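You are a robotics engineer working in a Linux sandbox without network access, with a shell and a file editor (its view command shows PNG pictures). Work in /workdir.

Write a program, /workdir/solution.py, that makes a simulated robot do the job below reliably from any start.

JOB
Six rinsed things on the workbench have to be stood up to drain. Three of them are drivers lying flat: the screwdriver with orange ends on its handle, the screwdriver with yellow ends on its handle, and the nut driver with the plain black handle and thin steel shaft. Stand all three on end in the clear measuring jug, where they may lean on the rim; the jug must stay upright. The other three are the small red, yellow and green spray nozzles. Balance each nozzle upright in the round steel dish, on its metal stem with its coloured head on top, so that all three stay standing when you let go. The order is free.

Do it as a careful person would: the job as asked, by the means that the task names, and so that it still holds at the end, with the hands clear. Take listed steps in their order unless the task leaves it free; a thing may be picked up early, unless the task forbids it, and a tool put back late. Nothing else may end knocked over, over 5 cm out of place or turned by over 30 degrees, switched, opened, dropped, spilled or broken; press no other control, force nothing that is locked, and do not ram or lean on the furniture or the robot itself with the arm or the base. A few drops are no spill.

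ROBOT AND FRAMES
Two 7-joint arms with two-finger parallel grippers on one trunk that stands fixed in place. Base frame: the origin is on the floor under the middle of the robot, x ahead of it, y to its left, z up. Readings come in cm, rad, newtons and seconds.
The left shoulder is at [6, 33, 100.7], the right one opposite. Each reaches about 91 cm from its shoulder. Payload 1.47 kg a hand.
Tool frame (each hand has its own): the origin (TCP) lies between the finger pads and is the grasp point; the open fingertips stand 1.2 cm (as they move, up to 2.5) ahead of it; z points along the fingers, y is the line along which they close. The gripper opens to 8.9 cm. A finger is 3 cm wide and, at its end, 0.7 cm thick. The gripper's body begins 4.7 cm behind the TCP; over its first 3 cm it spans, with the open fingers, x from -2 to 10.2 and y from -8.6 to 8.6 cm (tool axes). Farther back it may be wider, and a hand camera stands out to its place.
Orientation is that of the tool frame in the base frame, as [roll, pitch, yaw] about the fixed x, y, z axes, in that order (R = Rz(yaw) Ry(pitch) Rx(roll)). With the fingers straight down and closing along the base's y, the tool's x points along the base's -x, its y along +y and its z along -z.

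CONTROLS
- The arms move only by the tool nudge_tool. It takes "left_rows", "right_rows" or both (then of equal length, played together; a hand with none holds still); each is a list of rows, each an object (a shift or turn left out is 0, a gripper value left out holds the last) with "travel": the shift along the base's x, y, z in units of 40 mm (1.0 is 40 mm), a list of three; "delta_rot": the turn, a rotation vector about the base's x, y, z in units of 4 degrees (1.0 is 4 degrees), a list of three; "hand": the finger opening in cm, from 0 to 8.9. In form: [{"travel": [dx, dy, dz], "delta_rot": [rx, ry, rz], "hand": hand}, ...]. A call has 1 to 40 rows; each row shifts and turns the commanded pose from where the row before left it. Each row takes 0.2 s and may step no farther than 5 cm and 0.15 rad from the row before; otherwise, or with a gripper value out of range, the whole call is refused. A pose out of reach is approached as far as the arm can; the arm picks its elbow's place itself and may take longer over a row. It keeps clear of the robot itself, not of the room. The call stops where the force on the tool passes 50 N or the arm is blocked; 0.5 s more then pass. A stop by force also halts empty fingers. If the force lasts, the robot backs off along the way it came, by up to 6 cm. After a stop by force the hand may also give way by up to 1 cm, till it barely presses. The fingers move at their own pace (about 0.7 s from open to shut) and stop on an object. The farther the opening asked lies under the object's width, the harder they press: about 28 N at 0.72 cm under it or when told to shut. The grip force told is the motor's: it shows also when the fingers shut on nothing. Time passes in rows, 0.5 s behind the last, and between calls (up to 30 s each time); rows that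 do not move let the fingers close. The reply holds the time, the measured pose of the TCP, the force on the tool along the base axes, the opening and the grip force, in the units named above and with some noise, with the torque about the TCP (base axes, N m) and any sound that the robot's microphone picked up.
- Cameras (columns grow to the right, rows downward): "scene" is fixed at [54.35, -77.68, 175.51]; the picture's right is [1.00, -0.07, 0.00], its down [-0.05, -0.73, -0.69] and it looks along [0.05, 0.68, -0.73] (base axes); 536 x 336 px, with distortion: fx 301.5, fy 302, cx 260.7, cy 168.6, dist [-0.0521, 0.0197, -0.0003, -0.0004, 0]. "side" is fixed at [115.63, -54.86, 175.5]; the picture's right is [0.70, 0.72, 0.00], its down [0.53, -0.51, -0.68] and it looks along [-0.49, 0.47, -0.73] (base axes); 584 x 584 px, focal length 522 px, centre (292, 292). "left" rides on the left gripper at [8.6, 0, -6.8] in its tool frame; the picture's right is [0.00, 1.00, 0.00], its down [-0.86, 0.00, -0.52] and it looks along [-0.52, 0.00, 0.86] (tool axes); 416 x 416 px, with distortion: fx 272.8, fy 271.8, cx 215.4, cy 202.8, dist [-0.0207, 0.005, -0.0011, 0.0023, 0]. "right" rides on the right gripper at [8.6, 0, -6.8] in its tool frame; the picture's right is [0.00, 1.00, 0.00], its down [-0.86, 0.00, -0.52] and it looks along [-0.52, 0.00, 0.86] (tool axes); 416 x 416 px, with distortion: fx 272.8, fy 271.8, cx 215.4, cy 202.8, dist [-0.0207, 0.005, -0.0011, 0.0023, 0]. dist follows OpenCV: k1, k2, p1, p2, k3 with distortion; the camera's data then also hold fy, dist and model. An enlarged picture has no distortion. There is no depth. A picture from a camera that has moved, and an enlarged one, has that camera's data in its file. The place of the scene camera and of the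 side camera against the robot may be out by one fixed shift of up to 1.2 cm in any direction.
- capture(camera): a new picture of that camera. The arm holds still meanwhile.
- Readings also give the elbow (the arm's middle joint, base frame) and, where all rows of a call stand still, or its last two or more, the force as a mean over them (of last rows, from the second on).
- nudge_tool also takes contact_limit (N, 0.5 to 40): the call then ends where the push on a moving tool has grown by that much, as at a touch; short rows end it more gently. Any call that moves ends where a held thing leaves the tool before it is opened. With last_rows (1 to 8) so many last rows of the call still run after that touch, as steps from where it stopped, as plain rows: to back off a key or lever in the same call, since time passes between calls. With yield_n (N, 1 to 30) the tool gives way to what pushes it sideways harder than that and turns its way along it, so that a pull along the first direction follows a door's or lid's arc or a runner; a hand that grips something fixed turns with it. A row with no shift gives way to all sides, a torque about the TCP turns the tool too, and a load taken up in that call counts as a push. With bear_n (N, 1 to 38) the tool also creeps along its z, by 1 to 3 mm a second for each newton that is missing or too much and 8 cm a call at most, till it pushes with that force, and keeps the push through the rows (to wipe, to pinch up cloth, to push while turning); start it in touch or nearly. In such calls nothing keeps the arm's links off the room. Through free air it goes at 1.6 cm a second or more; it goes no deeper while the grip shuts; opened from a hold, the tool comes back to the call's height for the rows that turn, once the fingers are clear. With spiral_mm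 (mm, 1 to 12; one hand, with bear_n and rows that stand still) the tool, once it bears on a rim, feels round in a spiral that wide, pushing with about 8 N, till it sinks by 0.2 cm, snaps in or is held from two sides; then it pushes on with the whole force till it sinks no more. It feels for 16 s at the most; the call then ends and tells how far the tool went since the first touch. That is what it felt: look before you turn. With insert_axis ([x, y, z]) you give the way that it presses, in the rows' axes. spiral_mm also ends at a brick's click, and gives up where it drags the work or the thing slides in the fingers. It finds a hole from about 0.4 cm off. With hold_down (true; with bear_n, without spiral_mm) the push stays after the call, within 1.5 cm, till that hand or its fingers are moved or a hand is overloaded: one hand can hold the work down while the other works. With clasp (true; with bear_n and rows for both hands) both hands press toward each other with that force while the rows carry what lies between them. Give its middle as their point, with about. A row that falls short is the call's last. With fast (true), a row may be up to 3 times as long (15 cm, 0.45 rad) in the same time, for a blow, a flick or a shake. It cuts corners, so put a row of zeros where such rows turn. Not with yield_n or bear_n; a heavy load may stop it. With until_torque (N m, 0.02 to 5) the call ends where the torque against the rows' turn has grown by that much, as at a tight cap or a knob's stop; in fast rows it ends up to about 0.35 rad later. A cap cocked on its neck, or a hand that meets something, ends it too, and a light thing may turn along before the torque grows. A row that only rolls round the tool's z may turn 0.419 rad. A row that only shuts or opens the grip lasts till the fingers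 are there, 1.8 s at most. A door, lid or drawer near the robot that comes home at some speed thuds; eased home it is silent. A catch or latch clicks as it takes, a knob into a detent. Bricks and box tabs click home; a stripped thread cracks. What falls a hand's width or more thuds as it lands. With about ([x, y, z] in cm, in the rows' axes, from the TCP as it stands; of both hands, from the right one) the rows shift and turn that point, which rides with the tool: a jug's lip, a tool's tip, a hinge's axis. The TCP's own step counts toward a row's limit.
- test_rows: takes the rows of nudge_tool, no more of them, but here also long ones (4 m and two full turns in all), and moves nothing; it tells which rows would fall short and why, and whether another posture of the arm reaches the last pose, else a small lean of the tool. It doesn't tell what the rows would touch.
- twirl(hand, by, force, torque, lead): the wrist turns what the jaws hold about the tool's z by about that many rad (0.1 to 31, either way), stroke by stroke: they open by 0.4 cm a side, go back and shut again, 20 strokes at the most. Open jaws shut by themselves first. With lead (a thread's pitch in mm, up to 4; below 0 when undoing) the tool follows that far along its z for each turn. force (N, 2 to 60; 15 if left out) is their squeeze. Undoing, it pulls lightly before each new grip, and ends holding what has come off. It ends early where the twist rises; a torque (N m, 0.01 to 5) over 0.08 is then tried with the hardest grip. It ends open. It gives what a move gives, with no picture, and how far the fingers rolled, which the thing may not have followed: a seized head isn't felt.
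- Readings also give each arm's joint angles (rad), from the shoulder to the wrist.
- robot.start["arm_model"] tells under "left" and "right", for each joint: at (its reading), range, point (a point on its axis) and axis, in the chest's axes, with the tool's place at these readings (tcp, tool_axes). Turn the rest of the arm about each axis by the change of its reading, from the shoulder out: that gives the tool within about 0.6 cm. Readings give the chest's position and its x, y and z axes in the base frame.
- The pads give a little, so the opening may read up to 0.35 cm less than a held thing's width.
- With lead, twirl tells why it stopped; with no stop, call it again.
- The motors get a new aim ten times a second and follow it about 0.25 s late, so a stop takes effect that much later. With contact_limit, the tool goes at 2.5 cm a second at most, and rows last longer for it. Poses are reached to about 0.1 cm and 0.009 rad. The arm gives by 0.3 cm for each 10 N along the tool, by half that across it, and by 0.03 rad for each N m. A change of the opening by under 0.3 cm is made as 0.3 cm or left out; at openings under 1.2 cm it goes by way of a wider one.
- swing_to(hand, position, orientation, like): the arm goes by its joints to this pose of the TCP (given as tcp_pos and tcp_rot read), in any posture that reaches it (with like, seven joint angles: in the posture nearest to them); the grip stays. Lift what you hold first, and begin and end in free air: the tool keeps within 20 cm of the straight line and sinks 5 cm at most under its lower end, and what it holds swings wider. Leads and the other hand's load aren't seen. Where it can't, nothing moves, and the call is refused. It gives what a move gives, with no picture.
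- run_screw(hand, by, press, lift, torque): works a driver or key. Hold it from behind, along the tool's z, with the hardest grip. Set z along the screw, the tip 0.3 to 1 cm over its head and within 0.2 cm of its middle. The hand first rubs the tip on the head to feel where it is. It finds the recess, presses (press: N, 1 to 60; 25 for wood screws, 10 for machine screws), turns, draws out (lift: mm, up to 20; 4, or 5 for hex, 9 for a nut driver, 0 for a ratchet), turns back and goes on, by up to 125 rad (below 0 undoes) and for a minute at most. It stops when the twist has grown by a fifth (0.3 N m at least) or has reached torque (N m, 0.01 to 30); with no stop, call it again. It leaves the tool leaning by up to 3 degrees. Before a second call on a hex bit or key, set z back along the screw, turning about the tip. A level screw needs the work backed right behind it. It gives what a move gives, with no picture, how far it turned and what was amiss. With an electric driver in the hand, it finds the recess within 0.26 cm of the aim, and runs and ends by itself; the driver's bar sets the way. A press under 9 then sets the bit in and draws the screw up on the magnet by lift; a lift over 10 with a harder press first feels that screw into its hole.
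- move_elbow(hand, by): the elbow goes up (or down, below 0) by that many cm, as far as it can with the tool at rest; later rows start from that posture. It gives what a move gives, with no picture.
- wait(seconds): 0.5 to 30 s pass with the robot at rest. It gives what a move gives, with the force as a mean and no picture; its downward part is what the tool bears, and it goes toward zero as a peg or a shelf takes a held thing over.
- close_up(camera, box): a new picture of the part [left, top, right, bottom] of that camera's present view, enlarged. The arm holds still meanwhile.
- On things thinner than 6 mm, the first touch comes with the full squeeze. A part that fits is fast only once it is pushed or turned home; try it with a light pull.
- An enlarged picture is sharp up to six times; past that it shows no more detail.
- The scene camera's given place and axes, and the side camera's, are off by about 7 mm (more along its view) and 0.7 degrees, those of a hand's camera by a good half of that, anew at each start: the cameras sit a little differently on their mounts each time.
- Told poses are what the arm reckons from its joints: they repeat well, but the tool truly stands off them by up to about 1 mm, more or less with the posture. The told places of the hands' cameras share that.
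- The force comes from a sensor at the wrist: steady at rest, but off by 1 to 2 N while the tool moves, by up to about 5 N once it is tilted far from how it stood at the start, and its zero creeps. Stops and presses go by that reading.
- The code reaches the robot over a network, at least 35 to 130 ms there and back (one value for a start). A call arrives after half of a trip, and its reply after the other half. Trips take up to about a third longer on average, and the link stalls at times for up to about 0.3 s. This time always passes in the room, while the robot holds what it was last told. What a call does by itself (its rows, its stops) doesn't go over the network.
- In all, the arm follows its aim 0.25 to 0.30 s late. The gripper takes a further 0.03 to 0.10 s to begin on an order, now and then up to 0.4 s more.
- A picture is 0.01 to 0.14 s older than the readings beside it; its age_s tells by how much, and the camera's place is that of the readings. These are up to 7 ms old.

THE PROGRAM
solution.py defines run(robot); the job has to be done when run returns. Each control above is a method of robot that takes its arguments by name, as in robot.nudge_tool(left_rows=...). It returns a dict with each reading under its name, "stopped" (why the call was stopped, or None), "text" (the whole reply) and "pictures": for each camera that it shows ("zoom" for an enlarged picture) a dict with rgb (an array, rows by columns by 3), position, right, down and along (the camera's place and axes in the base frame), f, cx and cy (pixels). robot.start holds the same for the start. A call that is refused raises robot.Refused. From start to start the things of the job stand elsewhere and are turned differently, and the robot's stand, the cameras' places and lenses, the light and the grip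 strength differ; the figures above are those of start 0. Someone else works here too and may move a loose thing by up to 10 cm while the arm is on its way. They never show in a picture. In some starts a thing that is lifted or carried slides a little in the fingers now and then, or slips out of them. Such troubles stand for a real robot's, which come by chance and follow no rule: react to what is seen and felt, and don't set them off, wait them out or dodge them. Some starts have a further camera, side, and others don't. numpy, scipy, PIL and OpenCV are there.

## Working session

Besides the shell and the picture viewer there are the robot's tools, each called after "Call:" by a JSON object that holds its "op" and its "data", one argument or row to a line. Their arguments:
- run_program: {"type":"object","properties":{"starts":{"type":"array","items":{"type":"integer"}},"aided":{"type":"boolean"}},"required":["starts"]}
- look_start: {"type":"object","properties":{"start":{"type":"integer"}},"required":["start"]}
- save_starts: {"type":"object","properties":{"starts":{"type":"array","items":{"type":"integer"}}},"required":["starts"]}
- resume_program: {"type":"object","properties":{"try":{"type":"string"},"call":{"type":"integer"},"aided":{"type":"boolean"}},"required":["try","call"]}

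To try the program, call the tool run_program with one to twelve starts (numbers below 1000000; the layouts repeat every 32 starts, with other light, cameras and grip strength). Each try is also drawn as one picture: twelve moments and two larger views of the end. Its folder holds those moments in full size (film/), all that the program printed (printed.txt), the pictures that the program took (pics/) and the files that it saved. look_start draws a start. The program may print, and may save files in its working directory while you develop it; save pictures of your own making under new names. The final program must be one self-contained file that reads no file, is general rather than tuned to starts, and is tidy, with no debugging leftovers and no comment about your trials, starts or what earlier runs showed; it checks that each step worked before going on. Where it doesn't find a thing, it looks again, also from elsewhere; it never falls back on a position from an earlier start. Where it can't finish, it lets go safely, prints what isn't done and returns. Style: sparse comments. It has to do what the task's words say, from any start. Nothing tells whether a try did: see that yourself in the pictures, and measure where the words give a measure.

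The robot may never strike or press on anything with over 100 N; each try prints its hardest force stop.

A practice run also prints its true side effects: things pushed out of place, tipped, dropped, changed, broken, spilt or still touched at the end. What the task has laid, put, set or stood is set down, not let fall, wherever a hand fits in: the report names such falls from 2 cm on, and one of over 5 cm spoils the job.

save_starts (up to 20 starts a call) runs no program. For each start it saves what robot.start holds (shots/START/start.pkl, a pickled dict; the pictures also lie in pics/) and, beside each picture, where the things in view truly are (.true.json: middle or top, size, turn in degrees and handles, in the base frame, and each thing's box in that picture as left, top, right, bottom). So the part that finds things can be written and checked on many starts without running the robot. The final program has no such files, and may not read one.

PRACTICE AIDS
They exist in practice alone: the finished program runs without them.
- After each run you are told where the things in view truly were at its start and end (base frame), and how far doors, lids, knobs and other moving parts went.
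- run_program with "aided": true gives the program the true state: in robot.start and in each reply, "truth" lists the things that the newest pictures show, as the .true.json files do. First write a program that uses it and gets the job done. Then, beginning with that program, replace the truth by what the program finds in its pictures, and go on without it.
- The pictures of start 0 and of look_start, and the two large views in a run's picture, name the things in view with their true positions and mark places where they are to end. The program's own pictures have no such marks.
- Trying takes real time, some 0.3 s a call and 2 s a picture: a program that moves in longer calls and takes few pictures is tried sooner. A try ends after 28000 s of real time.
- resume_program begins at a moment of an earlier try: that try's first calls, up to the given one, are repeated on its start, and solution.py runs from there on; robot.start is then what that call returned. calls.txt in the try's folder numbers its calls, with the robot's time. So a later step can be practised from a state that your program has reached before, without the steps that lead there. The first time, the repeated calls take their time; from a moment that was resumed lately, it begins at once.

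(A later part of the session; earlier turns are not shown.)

```bash
cd /workdir/dev; cat view.py find.py
```

```text
from kin import *
# ---
LENS = np.array([8.6, 0.0, -6.8])
LENS_AXES = np.array([[0, 1, 0], [-0.8557, 0, -0.5175], [-0.5175, 0, 0.8557]])
HUES = {'red': (-8, 13), 'orange': (19, 13), 'yellow': (52, 17), 'green': (142, 35)}
BENCH_TINT = np.float32([1.02, 1.05, 0.93])
FINGER_EDGES = [[(1.35, 5.23, 0.2), (1.35, 5.23, 0.8)], [(1.35, 5.08, 1.17), (1.35, 4.67, 1.17)],
                [(1.0, 4.42, 1.1), (-1.0, 4.42, 1.1)], [(-1.5, 4.42, 0.5), (-1.5, 4.42, -0.3)]]


def ranked(score, candidates):
    """The candidates, best first; score rates an array of them and is given a few at a time to save memory."""
    parts = np.array_split(candidates, len(candidates) // 1500 + 1)
    return candidates[np.argsort(-np.concatenate([score(part) for part in parts]), kind='stable')]


def climb(score, start, span, steps=9, rounds=4):
    """Grid search that narrows around its best point; returns that point and its score."""
    best, span = np.array(start, float), np.array(span, float)
    for _ in range(rounds):
        cube = np.stack(np.meshgrid(*[np.linspace(-1, 1, steps)] * len(best)), -1).reshape(-1, len(best))
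        best, span = ranked(score, best + span * cube)[0], span * 2.5 / (steps - 1)
        steps = min(steps, 7)
    return best, score(best[None])[0]


def ramp(value, low, high):
    return np.clip((value - low) / (high - low), 0, 1)


def blur(layer, sigma):
    return cv2.GaussianBlur(layer, (0, 0), sigma)


class View:
    """One picture and its camera; mount corrects the camera's place (cm, own axes) and its roll."""

    def __init__(self, picture, mount=(0.0, 0.0, 0.0, 0.0)):
        self.rgb, self.mount = np.asarray(picture['rgb'], np.float32), mount
        told = Rotation.from_matrix([picture['right'], picture['down'], picture['along']]).as_matrix()
        self.eye = np.array(picture['position'], float) + np.array(mount[:3]) @ told
        self.axes = turn(UP, mount[3]) @ told
        self.f = np.array([picture['f'], picture.get('fy', picture['f'])], float)
        self.centre = np.array([picture['cx'], picture['cy']]) - 0.5
        self.dist = np.array(picture.get('dist', np.zeros(5)), float)
        self.grey = blur(self.rgb.mean(-1), 0.6)
        dark = self.rgb[self.grey <= np.percentile(self.grey, 40)].mean(0) + 1
        self.dark = dark.mean()
        unclipped = 1 - 0.6 * ramp(self.rgb.max(-1, keepdims=True), 200, 255)
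        self.even = self.rgb * (BENCH_TINT * self.dark / dark) ** unclipped
        self.chroma = np.ptp(self.even, axis=-1) / self.dark

    def colour(self, name, lit=1.0):
        """How much each pixel looks like that paint, from 0 to 1; a lower lit takes in shaded parts."""
        hue, vivid, _ = np.moveaxis(cv2.cvtColor(self.even, cv2.COLOR_RGB2HSV), -1, 0)
        middle, width = HUES[name.split()[0]]
        off = np.abs((hue - middle + 180) % 360 - 180)
        return ramp(width - off, -3, 3) * ramp(vivid, 0.1, 0.3) * ramp(self.chroma, 0.3 * lit, lit)

    def sees(self, points):
        """Whether the points lie in the picture, clear of the open fingers."""
        slopes = self.slopes(points)
        pixels, side, low = self.pixels(slopes), np.abs(slopes[..., 0]), slopes[..., 1]
        inside = np.all((pixels >= 1) & (pixels <= np.array(self.grey.shape[::-1]) - 2), -1)
        return inside & (low < 0.62) & ((low < 0.16) | (side < 0.34))

    def rays(self, pixels):
        slopes = cv2.undistortPoints((np.reshape(pixels, (-1, 1, 2)) - self.centre) / self.f, np.eye(3), self.dist)
        return unit(np.c_[slopes[:, 0], np.ones(len(slopes))] @ self.axes)

    def slopes(self, points):
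        local = (points - self.eye) @ self.axes.T
        return local[..., :2] / np.maximum(local[..., 2:], 1e-3)

    def pixels(self, slopes):
        x, y = np.moveaxis(np.clip(slopes, -1.5, 1.5), -1, 0)
        k1, k2, p1, p2, k3 = self.dist
        r2 = x * x + y * y
        gain = 1 + r2 * (k1 + r2 * (k2 + r2 * k3))
        bent = np.stack([x * gain + 2 * p1 * x * y + p2 * (r2 + 2 * x * x),
                         y * gain + p1 * (r2 + 2 * y * y) + 2 * p2 * x * y], -1)
        return (bent * self.f + self.centre).astype(np.float32)

    def read(self, layer, pixels):
        flat = pixels.reshape(-1, 2)
        rows = np.pad(flat, ((0, -len(flat) % 512), (0, 0))).reshape(-1, 512, 2)
        values = cv2.remap(layer, rows, None, cv2.INTER_LINEAR, borderMode=cv2.BORDER_REPLICATE)
        return values.reshape(-1, *layer.shape[2:])[:len(flat)].reshape(*pixels.shape[:-1], *layer.shape[2:])

    def at(self, layer, points):
        return self.read(layer, self.pixels(self.slopes(points)))


def fit_mount(view):
    """The camera's mounting error from the outline of the open fingers, or None on a dark ground."""
    sides = np.repeat([1, -1], len(FINGER_EDGES))
    points = np.array([np.linspace(a, b, 5) * [1, side, 1] for side in (1, -1) for a, b in FINGER_EDGES])
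    points = (points - LENS) @ LENS_AXES.T
    along = unit(np.diff((points[..., :2] / points[..., 2:])[:, ::4], axis=1))
    out = 0.006 * sides[:, None, None] * along[..., ::-1] * [-1, 1]

    def both_sides(mounts, reach=1.0):
        local = points - mounts[:, None, None, :3]
        slopes = local[..., :2] / local[..., 2:]
        slopes = slopes + np.radians(mounts[:, None, None, 3:]) * slopes[..., ::-1] * [-1, 1]
        return [view.read(view.grey, view.pixels(slopes + way * reach * out)) for way in (1, -1)]

    def contrast(mounts):
        outside, inside = both_sides(mounts)
        return ((outside - inside) / (outside + 60)).mean((1, 2))

    shift, _ = climb(lambda c: contrast(np.c_[c, np.zeros(len(c))]), np.zeros(3), [1.1, 1.1, 1.9], 21, 2)
    mount, _ = climb(contrast, np.r_[shift, 0], [0.05, 0.05, 0.15, 0.8], 7)
    outside, inside = both_sides(mount[None], 1.7)
    return mount if (outside > 1.5 * inside).mean() > 0.9 else None
from view import *
# ---
# The washer, and on the left its loose parts, stand this far behind the bench's front edge.
WASHER_DEPTH, PARTS_DEPTH, PARTS_HEIGHT = 29.0, 25.0, 3.5


class Bench:
    """The top's height and its front edge: inward is the edge's normal, front its distance."""

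    def __init__(self, top, facing, front):
        self.top, self.front = top, front
        self.inward, self.across = heading(facing), heading(facing + 90)

    def depth(self, points):
        return points @ self.inward - self.front

    def point(self, depth, across, height=0.0):
        return (np.multiply.outer(self.front + np.asarray(depth), self.inward)
                + np.multiply.outer(across, self.across) + (self.top + height) * UP)


def fit_edge(views, top):
    """The line nearest the robot where the bright floor meets the dark top."""
    along = np.arange(-70, 70.1, 3.5)[:, None]

    def step(lines, gaps):
        inward, total = heading(lines[:, :1]), 0
        points = inward * lines[:, 1, None, None] + heading(lines[:, :1] + 90) * along + top * UP
        for view in views:
            ratios = [view.at(view.grey, points - gap * inward) / (view.at(view.grey, points + gap * inward) + 5)
                      for gap in gaps]
            total += (ramp(np.min(ratios, 0), 1.1, 2.6) * view.sees(points)).sum(1)
        return total

    lines = np.stack(np.meshgrid(np.arange(-90, 90.1, 1.5), np.arange(25, 90.1, 1.0)), -1).reshape(-1, 2)
    line = ranked(lambda c: step(c, (1.5, 4.0)), lines)[0]
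    line, support = climb(lambda c: step(c, (0.3, 1.0)), line, [2.5, 2.5], 21, 3)
    return Bench(top, *line) if support > 5 else None


def fit_top(first, second, bench, reach):
    """The height at which the top's grain matches in two views."""
    depth, across = np.meshgrid(np.arange(-1, 23, 0.15), np.arange(-90, 90, 0.15), indexing='ij')
    plane = bench.point(depth, across)
    plane = plane[:, (first.sees(plane) & second.sees(plane)).mean(0) > 0.5]
    if plane.shape[1] < 60:
        return None

    def grain(view, rise):
        flat = np.log(view.at(view.grey, plane + rise * UP) + 5)
        fine = blur(flat, 1.0) - blur(flat, 4.0)
        return fine / np.sqrt(blur(fine * fine, 6.0) + 1e-5) * (blur(flat, 4.0) < np.log(2.2 * view.dark + 5))

    def match(rises):
        return np.array([np.mean(grain(first, rise) * grain(second, rise)) for rise in rises[:, 0]])

    rise, quality = climb(match, [0.0], [reach], int(8 * reach) + 1, 3)
    return bench.top + rise[0], quality


def placed(poses, shape, height):
    """The (along, across) points of a shape for each pose (x, y, yaw), at one height."""
    shape = np.asarray(shape, float)
    along, across = heading(poses[:, 2:3]), heading(poses[:, 2:3] + 90)
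    origin = np.c_[poses[:, :2], np.full(len(poses), height)][:, None]
    return origin + along * shape[:, :1] + across * shape[:, 1:]


def grid(along, across):
    return np.array([(a, b) for a in along for b in across], float)


def spots(view, bench, height, step, deepest=25):
    """Places over the bench's front strip that the view shows."""
    middle = view.eye @ bench.across
    points = bench.point(*np.meshgrid(np.arange(0, deepest, step), middle + np.arange(-45, 45, step)), height)
    return points[view.sees(points)]


JUG_HEIGHT, JUG_RADIUS, JUG_FLOOR = 14.5, 5.85, 0.85
DISH_HEIGHT, DISH_RADIUS, DISH_FLOOR = 4.2, 7.5, 1.4


def jug_rim(angles):
    """The rim's radius by the angle from the handle; the spout lies opposite."""
    return JUG_RADIUS + 1.2 * np.exp(-np.abs((angles % 360 - 180) / 19) ** 1.6)


def find_jug(view, bench, near=None):
    """The jug's axis and the bearing of its handle as (x, y, yaw), near a pose if given, and how well it fits."""
    height = bench.top + JUG_HEIGHT

    def stands_out(middle, *sides):
        # Clear plastic looks lighter than the bench and darker than the floor.
        low, high = np.minimum(*sides), np.maximum(*sides)
        return np.where(low > 3 * view.dark, low - middle, middle - high) / (0.15 * view.dark + 0.05 * middle)

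    def rim(poses, angles, radii):
        rings = (placed(poses, (radii + off)[:, None] * heading(angles)[:, :2], height) for off in (0, -0.45, 0.45))
        return np.clip(stands_out(*(view.at(view.grey, ring) for ring in rings)), -0.3, 1).mean(1)

    def whole(poses):
        angles = np.arange(0, 360, 6.0)
        inner, outer = (view.at(view.grey, placed(poses, grid([7.2, 7.7, 8.2, 8.7], [-off, off]), height - 1)) + 5
                        for off in (0.6, 1.45))
        edges = np.abs(np.log(inner / outer)).reshape(len(poses), -1, 2).min(2)
        return rim(poses, angles, jug_rim(angles)) + 0.2 * np.tanh(edges / 0.2).mean(1)

    if near is not None:
        return climb(whole, near, [0.9, 0.9, 8], 11, 3)
    seeds = spots(view, bench, JUG_HEIGHT, 0.25) * [1, 1, 0]
    if not len(seeds):
        return None, 0
    seeds = ranked(lambda c: rim(c, np.arange(0, 360, 20.0), np.full(18, JUG_RADIUS)), seeds)[:40]
    poses = (seeds[:, None] + np.arange(0, 360, 6)[:, None] * UP).reshape(-1, 3)
    return climb(whole, ranked(whole, poses)[0], [0.4, 0.4, 8], 7, 3)


def find_dish(view, bench, near=None):
    """The dish's middle as (x, y), near a place if given, and how well it fits."""
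    def score(places, count=48):
        poses, ring = np.c_[places[:, :2], np.zeros(len(places))], heading(np.arange(count) * 360 / count)[:, :2]
        inner, outer = (view.at(view.grey, placed(poses, radius * ring, bench.top + DISH_HEIGHT)) + 5
                        for radius in (DISH_RADIUS - 0.25, DISH_RADIUS + 0.3))
        floor = view.at(view.grey, placed(poses, 4.5 * ring[::4], bench.top + DISH_FLOOR))
        return np.tanh(1.5 * np.abs(np.log(inner / outer))).mean(1) * ramp(floor / view.dark, 1.2, 2.2).mean(1)

    if near is not None:
        return climb(score, near, [0.9, 0.9], 11, 3)
    seeds = spots(view, bench, DISH_HEIGHT, 0.35)
    if not len(seeds):
        return None, 0
    return climb(score, ranked(lambda c: score(c, 24), seeds)[0, :2], [0.5, 0.5], 9, 3)


# Lengths from the neck to the handle's end and to the tip.
DRIVERS = {'orange screwdriver': (10.35, 10.0), 'yellow screwdriver': (10.7, 10.7), 'nut driver': (10.45, 12.45)}
NOZZLES = ('red nozzle', 'yellow nozzle', 'green nozzle')
AXIS_HEIGHT = 1.55


def handle_radius(behind_neck):
    return np.interp(behind_neck, [0, 3, 6, 9], [1.3, 1.3, 1.65, 1.7])


def find_drivers(view, bench, kinds, near=None):
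    """For each kind, the best fitting lying pose (neck x, neck y, yaw to the tip), near one if given, and its score."""
    paint = {kind: blur(view.colour(kind), 0.7) for kind in DRIVERS if kind != 'nut driver'}
    painted = np.maximum(*paint.values())
    smooth = np.log(blur(view.even, 1.2) + 5)
    purple = (smooth[..., 0] + smooth[..., 2]) / 2 - smooth[..., 1]

    def look(layer, poses, along, across, radius=0.0):
        shape = grid(along, across)
        bulge = np.sqrt(np.maximum(radius ** 2 - shape[:, 1:] ** 2, 0))
        points = placed(poses, shape, bench.top + AXIS_HEIGHT) + bulge * UP
        return view.at(layer, points).reshape(len(poses), len(along), -1)

    def steel(poses, along, gap=0.75, full=0.9):
        left, middle, right = np.moveaxis(look(view.grey, poses, along, [-gap, 0, gap]), -1, 0)
        bright = np.maximum(middle - np.maximum(left, right), 0)
        dim = np.maximum(np.minimum(left, right) - middle, 0) / 2
        on_bench = np.minimum(left, right) < 2.2 * view.dark
        return np.tanh(np.where(on_bench, bright, dim) / (full * view.dark)).mean(1)

    def score(kind, poses):
        butt, tip = DRIVERS[kind]
        shaft = np.linspace(0.2, tip - (2.9 if kind == 'nut driver' else 1.7), 20)
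        shaft = (steel(poses, shaft) + steel(poses, shaft + 0.1, full=3.0)) / 1.5
        if kind != 'nut driver':
            colour = paint[kind]
            ends = (look(colour, poses, [-2.2, -1.3, -0.45], [-1.0, 0, 1.0], 1.3).mean((1, 2))
                    + look(colour, poses, [0.7 - butt, 1.4 - butt], [-1.2, 1.2], 1.5).mean((1, 2))) / 2
            around = (look(colour, poses, [2.1 - butt, -5.5, -2.75], [-0.7, 0.7], 1.3).mean((1, 2))
                      + look(colour, poses, [-0.35 - butt, 0.35], [-0.7, 0.7]).mean((1, 2)) / 2
                      + look(colour, poses, [-1.3], [-1.7, 1.7]).mean((1, 2)) / 2)
            return 0.7 * (ends - around) + 0.4 * shaft
        handle = np.linspace(-9.0, -1.0, 9)
        tint = look(purple, poses, handle, [-2.3, -0.7, 0, 0.7, 2.3]) @ [-1 / 2, 1 / 3, 1 / 3, 1 / 3, -1 / 2]
        light = look(view.grey, poses, handle, [-0.7, 0, 0.7], 1.5) / view.dark
        socket = steel(poses, np.linspace(tip - 2.4, tip - 0.2, 8), 1.1)
        neck = steel(poses, [0.25, 0.6, 1.0], 0.55, 1.5) - steel(poses, [-0.3, -0.8, -1.4, -2.0], 0.55, 1.5)
        beyond = steel(poses, [tip + 0.4, tip + 0.9, tip + 1.5], 1.1, 2.0)
        spot = look(view.grey, poses, [-10.15, -9.5, -8.8], [-0.6, -0.3, 0, 0.3, 0.6], 1.3).min(-1)
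        hole = ramp(np.minimum(spot[:, 0], spot[:, 2]) / (spot[:, 1] + 3), 1.0, 2.0)
        return (0.4 * shaft + 0.1 * socket + 0.3 * neck - 0.2 * beyond
                + 0.2 * hole + 0.3 * np.clip(tint / 0.04, -1, 1).mean(1)
                - ramp(light, 2.6, 3.8).mean((1, 2)) - ramp(steel(poses, handle, 1.1, 2.0), 0.25, 1.25)
                - 2 * look(painted, poses, [-9.5, -2, -1, tip - 1.5, tip + 0.8], [-0.9, 0.9], 1.3).mean((1, 2)))

    def refine(kind, pose):
        def moved(moves):
            yaw = pose[2] + moves[:, 2]
            pivot = pose + (3 + moves[:, :1]) * heading(pose[2]) + moves[:, 1:2] * heading(pose[2] + 90)
            return np.c_[(pivot - 3 * heading(yaw))[:, :2], yaw]

        move, quality = climb(lambda moves: score(kind, moved(moves)), np.zeros(3), [1.6, 0.4, 4], 11, 4)
        return moved(move[None])[0], quality

    def fan(strength, count):
        best = seeds[np.argsort(-view.at(strength, seeds))[:count]] * [1, 1, 0]
        return (best[:, None] + np.arange(0, 360, 4)[:, None] * UP).reshape(-1, 3)

    def guesses(kind):
        if kind == 'nut driver':
            ridge = cv2.morphologyEx(view.grey, cv2.MORPH_TOPHAT, np.ones((2 * int(view.f[0] / 80) + 1,) * 2))
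            poses = fan(ridge / (view.grey - ridge + view.dark), 2500)
            poses = ranked(lambda c: steel(c, np.linspace(-2.5, 2.5, 5)), poses)[:5000]
            return poses - 3.0 * heading(poses[:, 2])
        poses = fan(blur(paint[kind], view.f[0] / 100), 900)
        poses = ranked(lambda c: look(paint[kind], c, [0, -4.0, -8.2], [-0.9, 0.9], 1.3).mean(2) @ [1, -1, 1], poses)
        return (poses + 1.3 * heading(poses[:, 2]))[:3000]

    if near is not None:
        return {kind: refine(kind, near) for kind in kinds}
    seeds = spots(view, bench, AXIS_HEIGHT, 0.25)
    found = {}
    for kind in kinds if len(seeds) else ():
        butt, tip = DRIVERS[kind]
        pose, quality = refine(kind, ranked(lambda c: score(kind, c), guesses(kind))[0])
        if view.sees(placed(pose[None], grid([1 - butt, 0, tip - 1], [0]), bench.top + AXIS_HEIGHT)).all():
            found[kind] = pose, quality
    return found


def changes(first, second):
    """Where two pictures from one place differ, from 0 to 1."""
    ratio = np.log(blur(first.rgb, 0.7) + 0.3 * first.dark) - np.log(blur(second.rgb, 0.7) + 0.3 * first.dark)
    return np.tanh(np.abs(ratio - np.median(ratio, (0, 1))).max(-1) / 0.3).astype(np.float32)


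def outline_fit(view, changed, kind, necks, axes):
    """How well drivers at these poses match the changed part of a picture."""
    tip, sides = DRIVERS[kind][1], unit(np.cross(axes, necks - view.eye))

    def mean(along, across=(0,)):
        shape = grid(along, across)
        return view.at(changed, necks[:, None] + shape[:, :1] * axes[:, None] + shape[:, 1:] * sides[:, None]).mean(1)

    shaft, handle = np.linspace(0.6, tip - 0.4, 14), [-0.4, -1.2, -2.0]
    return (0.6 * (mean(shaft) - mean(shaft, [-1.0, 1.0]))
            + 0.25 * (mean(handle, [-0.8, 0.8]) - mean(handle, [-1.9, 1.9]) / 2 - mean([0.5, 1.0], [-0.9, 0.9]) / 2)
            + 0.15 * (mean([tip - 0.9, tip - 0.4]) - mean([tip + 0.4, tip + 0.9])))


def fit_held(views, poses, kind, held):
    """A driver's (neck, axis) in the tool frame, from two pictures between which only the hand moved."""
    changed, (neck, axis) = changes(*views), held
    grip = neck - axis * neck[0] / axis[0]

    def shifted(moves):
        angle, slide, sink = np.radians(moves[:, :1]), moves[:, 1:2], moves[:, 2:]
        axes = np.cos(angle) * axis + np.sin(angle) * np.cross([0, 1, 0], axis)
        return grip + ((neck - grip) @ axis + slide) * axes + sink * np.cross([0, 1, 0], axes), axes

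    def score(moves):
        necks, axes = shifted(moves)
        return np.mean([outline_fit(views[0], changed, kind, p + necks @ R.T, axes @ R.T) for p, R in poses], 0)

    moves = np.array(list(itertools.product(np.arange(-80, 80.1, 1.25), np.arange(-4, 5.1, 1.0), (-0.8, 0, 0.8))))
    move, quality = climb(score, ranked(score, moves)[0], [4, 1, 0.8], 9, 3)
    necks, axes = shifted(move[None])
    return (necks[0], axes[0]), quality


def leaning(jug, floor, kind, stands):
    """Necks and axes of drivers in the jug, given as (foot x and y from its middle, bearing of the rest on its rim)."""
    tip = DRIVERS[kind][1]
    feet = np.c_[jug[:2] + stands[:, :2], np.full(len(stands), floor)]
    room = jug_rim(stands[:, 2:] - jug[2]) - 0.15 - handle_radius(14.4 - tip)
    axes = unit(feet - np.r_[jug[:2], floor + JUG_HEIGHT - JUG_FLOOR] - room * heading(stands[:, 2]))
    return feet - tip * axes, axes


def find_standing(view, bench, jug, kind):
    """The best fitting (neck, axis) of a driver that stands in the jug, seen from above, and its score."""
    paint = {name: blur(view.colour(name), 0.7) for name in DRIVERS if name != 'nut driver'}
    smooth = np.log(blur(view.even, 1.0) + 5)
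    (butt, tip), angles = DRIVERS[kind], np.radians(np.arange(-100, 101, 20))[:, None]

    def score(stands):
        necks, axes = (part[:, None] for part in leaning(jug, bench.top + JUG_FLOOR, kind, stands))
        end = necks - (butt - 1.4) * axes
        side = unit(np.cross(axes, end - view.eye))
        round_end = np.sin(angles) * side + np.cos(angles) * np.cross(side, unit(end - view.eye))
        behind = np.repeat([1.2, 3.0, 4.5, 6.0], 2)[:, None]
        flanks, out = necks - behind * axes, np.resize([1, -1], (8, 1)) * side
        inner, outer = (np.hstack([end + (1.65 + off) * round_end, flanks + (handle_radius(behind) + off) * out])
                        for off in (-0.3, 0.3))
        step = view.at(smooth, inner) - view.at(smooth, outer)
        edge = np.tanh(np.abs(step).max(-1) / 0.2).mean(1)
        steel = necks + np.linspace(tip - 6, tip - 1.2, 7)[:, None] * axes
        left, middle, right = (view.at(view.grey, steel + off * side) + 5 for off in (-0.75, 0, 0.75))
        shaft = np.tanh(np.log(np.minimum(left, right) / middle).clip(0) / 0.25).mean(1)
        if kind in paint:
            colour = view.at(paint[kind], inner) - view.at(paint[kind], outer)
            return 0.25 * edge + 0.1 * shaft + 0.55 * colour[:, :11].mean(1) + 0.15 * colour[:, 11:13].mean(1)
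        tint = np.clip(step @ [0.5, -1, 0.5] / 0.04, -1, 1).mean(1)
        body = view.at(view.grey, inner)
        rough = np.abs(np.log(body / np.median(body, 1, keepdims=True))).mean(1)
        return (0.5 * edge + 0.3 * shaft + 0.5 * tint - 0.5 * rough - ramp(body / view.dark, 2.6, 3.8).mean(1)
                - view.at(np.maximum(*paint.values()), inner).mean(1))

    steps = np.arange(-4.5, 4.6, 0.75)
    feet = [foot for foot in grid(steps, steps) if np.hypot(*foot) < 4.6]
    stands = np.array([(*foot, lean) for foot in feet for lean in range(0, 360, 4)])
    stand, quality = climb(score, ranked(score, stands)[0], [0.8, 0.8, 6], 7, 3)
    necks, axes = leaning(jug, bench.top + JUG_FLOOR, kind, stand[None])
    return (necks[0], axes[0]), quality


# The height of a nozzle head's middle when the nozzle stands, lies, or rests on its head.
HEAD_HEIGHT, LYING_HEIGHT, UPTURNED_HEIGHT = 2.52, 1.15, 0.56
# A lying nozzle slopes down to its foot, unless it is balanced level on its head's side.
HEAD_RADIUS, LYING_SLOPE = 1.1, 17


def find_heads(view, colour):
    """Blobs of a nozzle head's colour: the ray to each and the distance its size implies."""
    bright, shaded = (np.uint8(blur(view.colour(colour, lit), 0.7) > 0.45) for lit in (1.0, 0.55))
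    # A head's reflection in the steel dish is much paler than the head.
    chroma = blur(view.chroma, 1.0) * bright
    core = np.uint8(chroma > 0.45 * cv2.dilate(chroma, np.ones((61, 61))))
    mask = shaded & cv2.dilate(core, np.ones((11, 11)))
    # Glare, or the nozzle's own stem, can cut a head's patch into pieces.
    outlines, heads = [], []
    for size in (3, 21):
        closed = cv2.morphologyEx(mask, cv2.MORPH_CLOSE, cv2.getStructuringElement(cv2.MORPH_ELLIPSE, (size, size)))
        outlines.extend(cv2.findContours(closed, cv2.RETR_EXTERNAL, cv2.CHAIN_APPROX_NONE)[0])
    for outline in outlines:
        hull = cv2.convexHull(outline)
        if cv2.contourArea(hull) < 30 or cv2.contourArea(outline) < 0.3 * cv2.contourArea(hull):
            continue
        rays = view.rays(hull[:, 0].astype(float))
        facing = unit(rays.mean(0))
        frame = unit(np.cross(facing, view.axes[1]))
        frame = np.array([frame, np.cross(facing, frame)])
        flat = np.float32(1000 * (rays @ frame.T) / (rays @ facing)[:, None])
        moments, sides = cv2.moments(flat), sorted(cv2.minAreaRect(flat)[1])
        ray = unit(facing + np.array([moments['m10'], moments['m01']]) / moments['m00'] / 1000 @ frame)
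        radius = np.sqrt(moments['m00'] / np.pi) / 1000
        if sides[1] < 2.2 * sides[0] and view.sees(view.eye + 10 * (ray + 0.9 * radius * np.r_[frame, -frame])).all():
            heads.append((ray, HEAD_RADIUS / radius))
    return heads


def find_stem(views, colour, head):
    """The yaw and the slope from a lying nozzle's head to the foot of its stem."""
    def match(view, paint, axes, weight):
        ray = unit(head - view.eye)
        out = heading(np.arange(0, 360, 7.5)) @ align(UP, ray).T
        along = np.sum(axes * out, -1, keepdims=True)
        outline = head + 0.85 * unit(out - along * axes) + 0.33 * np.tanh(8 * along) * axes + 0.25 * out
        edge = (view.at(paint, outline - 0.15 * out) - view.at(paint, outline + 0.15 * out)).mean(1)
        stem, side = head + np.linspace(1.2, 2.2, 7)[:, None] * axes, unit(np.cross(axes, ray))
        light = np.log([[view.at(view.grey, stem + way * off * side) + 5 for off in (0.15, 0.28, 0.4, 0.8)]
                        for way in (1, -1)])
        stands_out = np.abs(light[:, 3:] - light[:, :3]).max(1).min(0) - np.abs(light[0, 3] - light[1, 3]) / 2
        return edge + weight * (np.tanh(stands_out / 0.5) * (1 - view.at(paint, stem))).mean(1)

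    def both(angles, weight):
        return sum(match(*seen, sloping(angles[:, :1], angles[:, 1:]), weight) for seen in zip(views, paints))

    paints = [blur(view.colour(colour, 0.55), 0.7) for view in views]
    angles, _ = climb(lambda angles: both(angles, 1.0), [0, 12], [180, 5], 41, 1)
    return climb(lambda angles: both(angles, 0.15), angles, [15, 20], 21, 2)[0]
```

```bash
cd /workdir/dev; cat scene.py survey.py
```

```text
from find import *
# ---
def finger_reach(opening):
    return np.sqrt(5.5 ** 2 - (opening / 2 - 0.9) ** 2) - 2.99


def hand_balls(opening):
    """Balls (x, y, z, radius) that outline the hand and wrist in the tool frame."""
    tip, half = finger_reach(opening), opening / 2
    profile = [(0, 0), (0.75, 0), (0, 1.2), (1.4, 1.3), (0, 2.5), (1.4, 2.5), (1.4, 3.8)]
    balls = [(x, half + y, tip - back, 0) for x in (-1.5, -0.5, 0.5, 1.5) for y, back in profile]
    balls += [(0, *at, 1.5) for at in np.linspace((half + 0.6, tip - 4.4), (4.3 + 0.34 * opening, -5), 4)]
    balls += [(0, y, z, radius) for z, radius in ((-6.4, 2.4), (-9, 3.0), (-12, 3.5), (-15, 3.9)) for y in (0, 3)]
    balls += [(x, 0, z, 1.9) for x, z in ((9.4, -7.8), (9.2, -9.2), (7, -10.5), (4.5, -12), (-4.2, -9), (-4.2, -11))]
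    balls += [(0, 0, -19, 4.5), (0, 0, -24.7, 5.0)]
    balls = np.array(balls, float)
    return np.r_[balls, balls[balls[:, 1] > 0] * [1, -1, 1, 1]]


def thing_balls(name, origin, axis):
    """Balls that outline a driver from its neck or a nozzle from its head; axis points to the end it stands on."""
    if name in NOZZLES:
        return np.c_[origin + np.array([[0], [1.2], [2.0]]) * axis, [1.2, 0.55, 0.45]]
    butt, tip = DRIVERS[name]
    back, ahead = np.linspace(1.0, butt - 1.4, 7), np.linspace(0.5, tip - 0.4, 14)
    radii = np.r_[handle_radius(back), np.where((name == 'nut driver') & (ahead > 9.5), 0.6, 0.35)]
    return np.c_[origin + np.r_[-back, ahead][:, None] * axis, radii]


def spacing(balls, others):
    gaps = cdist(balls[..., :3].reshape(-1, 3), others[:, :3]) - others[:, 3]
    return (gaps.min(1).reshape(balls.shape[:-1]) - balls[..., 3]).min(-1)


def carried(balls, p, R):
    """Tool-frame balls in the base frame, for one pose or an array of poses."""
    centres = balls[:, :3] @ np.swapaxes(R, -1, -2) + np.asarray(p)[..., None, :]
    return np.concatenate([centres, np.broadcast_to(balls[:, 3:], centres[..., :1].shape)], -1)


class Scene:
    """What is known of the bench; things holds each driver and nozzle as (origin, axis)."""

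    def __init__(self, bench):
        self.bench, self.jug, self.dish, self.things = bench, None, None, {}

    def balls(self, name):
        return thing_balls(name, *self.things[name])

    def ground(self, point):
        inside = self.dish is not None and np.linalg.norm(point[:2] - self.dish) < DISH_RADIUS - 0.5
        return self.bench.top + DISH_FLOOR * inside

    def things_gap(self, balls, skip=()):
        others = [self.balls(name) for name in self.things if name not in skip]
        return spacing(balls, np.concatenate(others)) if others else np.full(balls.shape[:-2], 50.0)

    def gap(self, balls, skip=()):
        """The least clearance of the balls; the flat tops of bench and dish count fourfold."""
        points, radii = balls[..., :3], balls[..., 3]
        height, depth = points[..., 2] - self.bench.top, self.bench.depth(points)
        gaps = [np.maximum(4 * (height - radii), -depth - radii), WASHER_DEPTH - depth - radii,
                np.max([PARTS_DEPTH - depth, height - PARTS_HEIGHT, 5 - points @ self.bench.across], 0) - radii]
        if self.jug is not None and 'jug' not in skip:
            handle = heading(self.jug[2])[:2]
            for offset, radius in ((0, 6.1), (-5.5, 1.8), (7.3, 1.3), (9.0, 1.3)):
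                out = np.linalg.norm(points[..., :2] - self.jug[:2] - offset * handle, axis=-1) - radius
                up = height - JUG_HEIGHT + 0.7 * (offset > 0)
                gaps.append(np.hypot(out.clip(0), up.clip(0)) + np.minimum(np.maximum(out, up), 0) - radii)
        if self.dish is not None:
            out = np.linalg.norm(points[..., :2] - self.dish, axis=-1)
            wall = np.abs(out - np.interp(height, [DISH_FLOOR, DISH_HEIGHT], [6.5, 7.2])) - 0.35
            gaps.append(np.hypot(np.maximum(wall, 0), np.maximum(height - DISH_HEIGHT, 0)) - radii)
            gaps.append(np.where(out < 6.5, 4 * (height - DISH_FLOOR - radii), 50))
        return np.minimum(np.min(gaps, 0).min(-1), self.things_gap(balls, skip))
from plan import *
# ---
FIRST_GUESS_TOP = 86.0
SURE = {'orange screwdriver': 0.6, 'yellow screwdriver': 0.6, 'nut driver': 0.85, 'jug': 0.6, 'dish': 0.5}
VESSELS = {'jug': (find_jug, JUG_HEIGHT, DRIVERS), 'dish': (find_dish, DISH_FLOOR, NOZZLES)}
EVERYTHING = (*VESSELS, *DRIVERS, *NOZZLES)
NEAR_SWEEP = [(11, across) for across in (0, 25, 50, -25, -50)], 46
WIDE_SWEEP = [(16, across) for across in (12, 37, 62, 80, -12, -37, -62, -80)], 36


def crossing(sights):
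    """The point nearest to several (eye, ray) sights, and how far they miss it."""
    across = [np.eye(3) - np.outer(ray, ray) for _, ray in sights]
    point = np.linalg.solve(sum(across), sum(a @ eye for a, (eye, _) in zip(across, sights)))
    return point, max(np.linalg.norm(a @ (point - eye)) for a, (eye, _) in zip(across, sights))


class Survey:
    """Finds things with the hand cameras; hints holds where each was last seen, done what has been stood up."""

    def __init__(self, robot):
        readings = dict(robot.start)
        self.arms = [Arm(robot, name, readings) for name in ('left', 'right')]
        self.scene, self.hints, self.done = None, {}, set()

    def other(self, arm):
        return self.arms[arm is self.arms[0]]

    def by_reach(self, point):
        return sorted(self.arms, key=lambda arm: distance(point, arm.shoulder))

    def go(self, arm, q):
        if np.abs(arm.reading('joint angles') - q).max() > 0.01:
            arm.travel(self.scene, q, self.other(arm))

    def park(self, arm):
        if not arm.is_at(*arm.forward(arm.home)[:2]):
            self.go(arm, arm.home)

    def look_around(self, arm, enough):
        """Takes pictures from above the robot's own place till enough(pictures) gives something."""
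        views, found = [], None
        postures = [arm.solve(np.array([x, y * arm.side, 128.0]), tilted(azimuth * arm.side, tilt))
                    for x, y, azimuth, tilt in ((30, 24, -30, 35), (20, 50, 70, 45), (25, 35, 0, 20))]
        for q in (arm.home, *postures):
            if found is None:
                arm.swing(q)
                views.append(arm.look())
                found = enough(views)
        if len(views) > 1:
            arm.swing(arm.home)
        return found

    def find_bench(self):
        views = []
        for arm in self.arms:
            arm.grip(OPEN)
            mount = self.look_around(arm, lambda seen: fit_mount(seen[-1]))
            arm.mount = arm.mount if mount is None else mount
            note('mount', mount)  # dev
            views.append(arm.look())
        bench = fit_edge(views, FIRST_GUESS_TOP)
        for arm in self.arms:
            bench = bench or self.look_around(arm, lambda seen: fit_edge(seen, FIRST_GUESS_TOP))
        if bench is None:
            raise Trouble('the bench was not found')
        return bench, views

    def prepare(self):
        tag('prepare')  # dev
        bench, first = self.find_bench()
        scene = self.scene = Scene(bench)
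        views = self.sweep(*NEAR_SWEEP)
        fits = [fit_top(a, b, bench, 4) for a, b in itertools.combinations(views, 2)
                if a.mount is b.mount and 12 < distance(a.eye, b.eye) < 36]
        top, quality = max(filter(None, fits), key=lambda fit: fit[1], default=(0, 0))
        note('top', top, quality)  # dev
        if quality > 0.2:
            scene.bench = fit_edge(first + views, top) or bench
        self.record(views)
        # A standing nozzle, seen from two sides, tells the top's height more exactly than the grain does.
        for name in NOZZLES:
            heads = self.sight_heads(self.hints[name], NOZZLES)[0] if name in self.hints else {}
            tops = [head[2] - HEAD_HEIGHT for head in heads.values()]
            tops = [top for top in tops if -0.9 < top - scene.bench.top < 1.3]
            if tops:
                scene.bench = fit_edge(first + views, np.median(tops) + 0.1) or scene.bench
                break
        note('bench', scene.bench.top, scene.bench.front, bearing(scene.bench.inward))  # dev
        self.record(views)

    def look_down(self, point, height, aside=0.0, arms=None):
        """A picture of the point from that far above it, or from as near to there as an arm gets."""
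        bench = self.scene.bench
        for back, arm in itertools.product(range(0, 25, 4), arms or self.by_reach(point)):
            out = unit(level(point - arm.shoulder))
            eye = point + height * UP + aside * bench.across - back * out
            for azimuth in (bearing(bench.inward), bearing(out)):
                R = tilted(azimuth, 20 + np.degrees(np.arctan2((point - eye) @ heading(azimuth), height)))
                q = arm.solve(eye - R @ LENS, R)
                if q is not None and self.scene.gap(arm.body(q, hand_balls(OPEN))) > 1.5:
                    self.park(self.other(arm))
                    self.go(arm, q)
                    arm.grip(OPEN)
                    return arm.look()
        return None

    def sweep(self, stations, height):
        points = [self.scene.bench.point(*station) for station in stations]
        views = [self.look_down(point, height, arms=self.by_reach(point)[:1]) for point in points]
        return [view for view in views if view is not None]

    def sight_vessel(self, view, name):
        """The vessel's pose and its score; one that still fits where it was counts for more."""
        find, known = VESSELS[name][0], getattr(self.scene, name)
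        pose, quality = find(view, self.scene.bench)
        if known is not None and view.sees(self.hints.get(name, view.eye)):
            same, fit = find(view, self.scene.bench, known)
            if fit > 0.75 * quality:
                return same, 1.5 * fit
        return pose, quality

    def record(self, views, names=EVERYTHING, sought=None):
        """Enters the sought thing, and what is new or has moved, into the scene; returns what is surely seen."""
        scene, bench, best = self.scene, self.scene.bench, {}
        names = [name for name in names if name not in self.done]
        for view in views:
            found = find_drivers(view, bench, [name for name in names if name in DRIVERS])
            found.update({name: self.sight_vessel(view, name) for name in VESSELS if name in names})
            for name, (pose, quality) in found.items():
                if pose is not None and quality > best.get(name, (None, 0))[1]:
                    best[name] = pose, quality
        note('saw', {name[:3]: (pose.round(1).tolist(), round(float(q), 2)) for name, (pose, q) in best.items()})  # dev
        sure = {name for name, (_, quality) in best.items() if quality > SURE[name]}
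        for name, (pose, quality) in best.items():
            place = np.r_[pose[:2], bench.top + (VESSELS[name][1] if name in VESSELS else AXIS_HEIGHT)]
            if name in sure and name in DRIVERS:
                scene.things[name] = place, heading(pose[2])
            elif name in sure:
                self.move_vessel(name, pose, name == sought)
            if name in sure or quality > 0.75 * SURE[name] and name not in self.hints:
                self.hints[name] = place
        for name in NOZZLES:
            heads = [head for view in views if name in names for head in self.heads(view, name)]
            if heads:
                place = min(heads, key=lambda head: head[0])[1]
                if name not in scene.things or distance(place, scene.things[name][0]) > 1.5:
                    self.hints[name] = place
                    scene.things[name] = place, -UP
                    note('saw', name, place, len(heads))  # dev
        return sure

    def move_vessel(self, name, pose, exact):
        """Enters the place of the jug or the dish; what stands in it goes along."""
        scene, before = self.scene, getattr(self.scene, name)
        moved = before is not None and distance(pose, before) > 1.0
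        if exact or moved or before is None:
            setattr(scene, name, pose)
        for thing in self.done.intersection(VESSELS[name][2]) if moved else ():
            self.hints[thing] = scene.things[thing][0] + np.r_[pose[:2] - before[:2], 0]
            scene.things[thing] = self.hints[thing], scene.things[thing][1]

    def heads(self, view, name):
        """The places of blobs that could be this nozzle, as (doubt, place, ray)."""
        scene, heads = self.scene, []
        for ray, implied in find_heads(view, name):
            place = view.eye + ray * (scene.bench.top + HEAD_HEIGHT - view.eye[2]) / min(ray[2], -0.1)
            if scene.ground(place + ray * DISH_FLOOR / ray[2]) > scene.bench.top:
                place = place + ray * DISH_FLOOR / ray[2]
            size = implied / np.linalg.norm(place - view.eye)
            if name == 'yellow nozzle' and 'yellow screwdriver' in scene.things:
                handle = scene.balls('yellow screwdriver')[:7, :3]
                if np.linalg.norm(np.cross(handle - view.eye, ray), axis=1).min() < 1.8:
                    continue
            if 0.7 < size < 1.7 and -2 < scene.bench.depth(place) < PARTS_DEPTH + 1.5:
                doubt = abs(size - 0.95) + 0.3 * (1 + ray[2]) + ramp(scene.bench.depth(place), 23, 26)
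                heads.append((doubt, place, ray))
        return heads

    def nearby(self, point):
        return [name for name in EVERYTHING if name not in self.hints or distance(self.hints[name], point) < 32]

    def locate(self, name):
        """Measures a thing from above, searching the bench if it isn't where it was last seen."""
        tag('locate', name)  # dev
        for sweep in (None, NEAR_SWEEP, WIDE_SWEEP):
            if sweep:
                self.hints.pop(name, None)
                self.scene.things.pop(name, None)
                self.record(self.sweep(*sweep))
            for _ in range(3):
                if name not in self.hints:
                    break
                hint = self.hints[name]
                if name in self.measure_nozzles(hint, [name]) if name in NOZZLES else self.measure(name, hint):
                    return
                if distance(self.hints[name], hint) < 1:
                    break
        raise Lost(f'the {name} was not found')

    def measure(self, name, hint):
        view = self.look_down(hint, 30 if name == 'jug' else 37)
        seen = view is not None and name in self.record([view], self.nearby(hint), name)
        if not seen or distance(self.hints[name], hint) > 5:
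            return False
        if name == 'jug':
            self.count_standing(view)
        return True

    def count_standing(self, view):
        """Enters which drivers stand in the jug."""
        scene = self.scene
        for name in DRIVERS:
            stand, quality = find_standing(view, scene.bench, scene.jug, name)
            known, butt = scene.things.get(name), DRIVERS[name][0]
            expected = name in self.done and distance(stand[0] - butt * stand[1], known[0] - butt * known[1]) < 2
            note('stands', name, dev_centre(name, stand), quality, expected)  # dev
            if quality > (0.55 if expected else 0.7):
                self.done.add(name)
                scene.things[name] = known if expected else stand
                self.hints[name] = scene.things[name][0]
            else:
                self.done.discard(name)

    def sight_heads(self, point, names):
        """The heads of nozzles near the point, measured from two sides, and the two pictures."""
        scene, arm, heads = self.scene, self.by_reach(point)[0], {}
        views = [self.look_down(point, 26, aside * arm.side, [arm]) for aside in (-7, 7)]
        if None in views:
            return heads, views
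        self.record(views[1:], [name for name in self.nearby(point) if name not in DRIVERS])
        for name in names:
            options = []
            for first, second in itertools.product(*(self.heads(view, name) for view in views)):
                head, miss = crossing([(views[0].eye, first[2]), (views[1].eye, second[2])])
                note('head', name, head, miss)  # dev
                if miss < 0.3 and 0.1 < head[2] - scene.ground(head) < 3.8 and distance(head, point) < 9:
                    options.append((first[0] + second[0], head))
            if options:
                heads[name] = min(options, key=lambda option: option[0])[1]
        return heads, views

    def measure_nozzles(self, point, names):
        """Enters the nozzles near the point into the scene; returns the names of those it could measure."""
        scene, (heads, views) = self.scene, self.sight_heads(point, names)
        self.done.difference_update(names)
        for name, head in heads.items():
            ground = scene.ground(head)
            height = min(HEAD_HEIGHT, LYING_HEIGHT, UPTURNED_HEIGHT, key=lambda height: abs(head[2] - ground - height))
            axis = UP * np.sign(LYING_HEIGHT - height)
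            if height == LYING_HEIGHT:
                yaw, slope = find_stem(views, name, head)
                note('stem', yaw, slope)  # dev
                axis = sloping(yaw, LYING_SLOPE * (slope > (3 if ground > scene.bench.top else 10)))
            self.hints[name] = np.r_[head[:2], ground + height]
            scene.things[name] = self.hints[name], axis
            note('nozzle', name, head[2] - ground, axis)  # dev
            if height == HEAD_HEIGHT and ground > scene.bench.top:
                self.done.add(name)
        return list(heads)

    def inspect(self, vessel):
        """Measures the jug or the dish, and what stands in it."""
        self.locate(vessel)
        if vessel == 'dish' and self.done.intersection(NOZZLES):
            tag('inspect dish')  # dev
            self.measure_nozzles(self.hints['dish'] + HEAD_HEIGHT * UP, self.done.intersection(NOZZLES))
```

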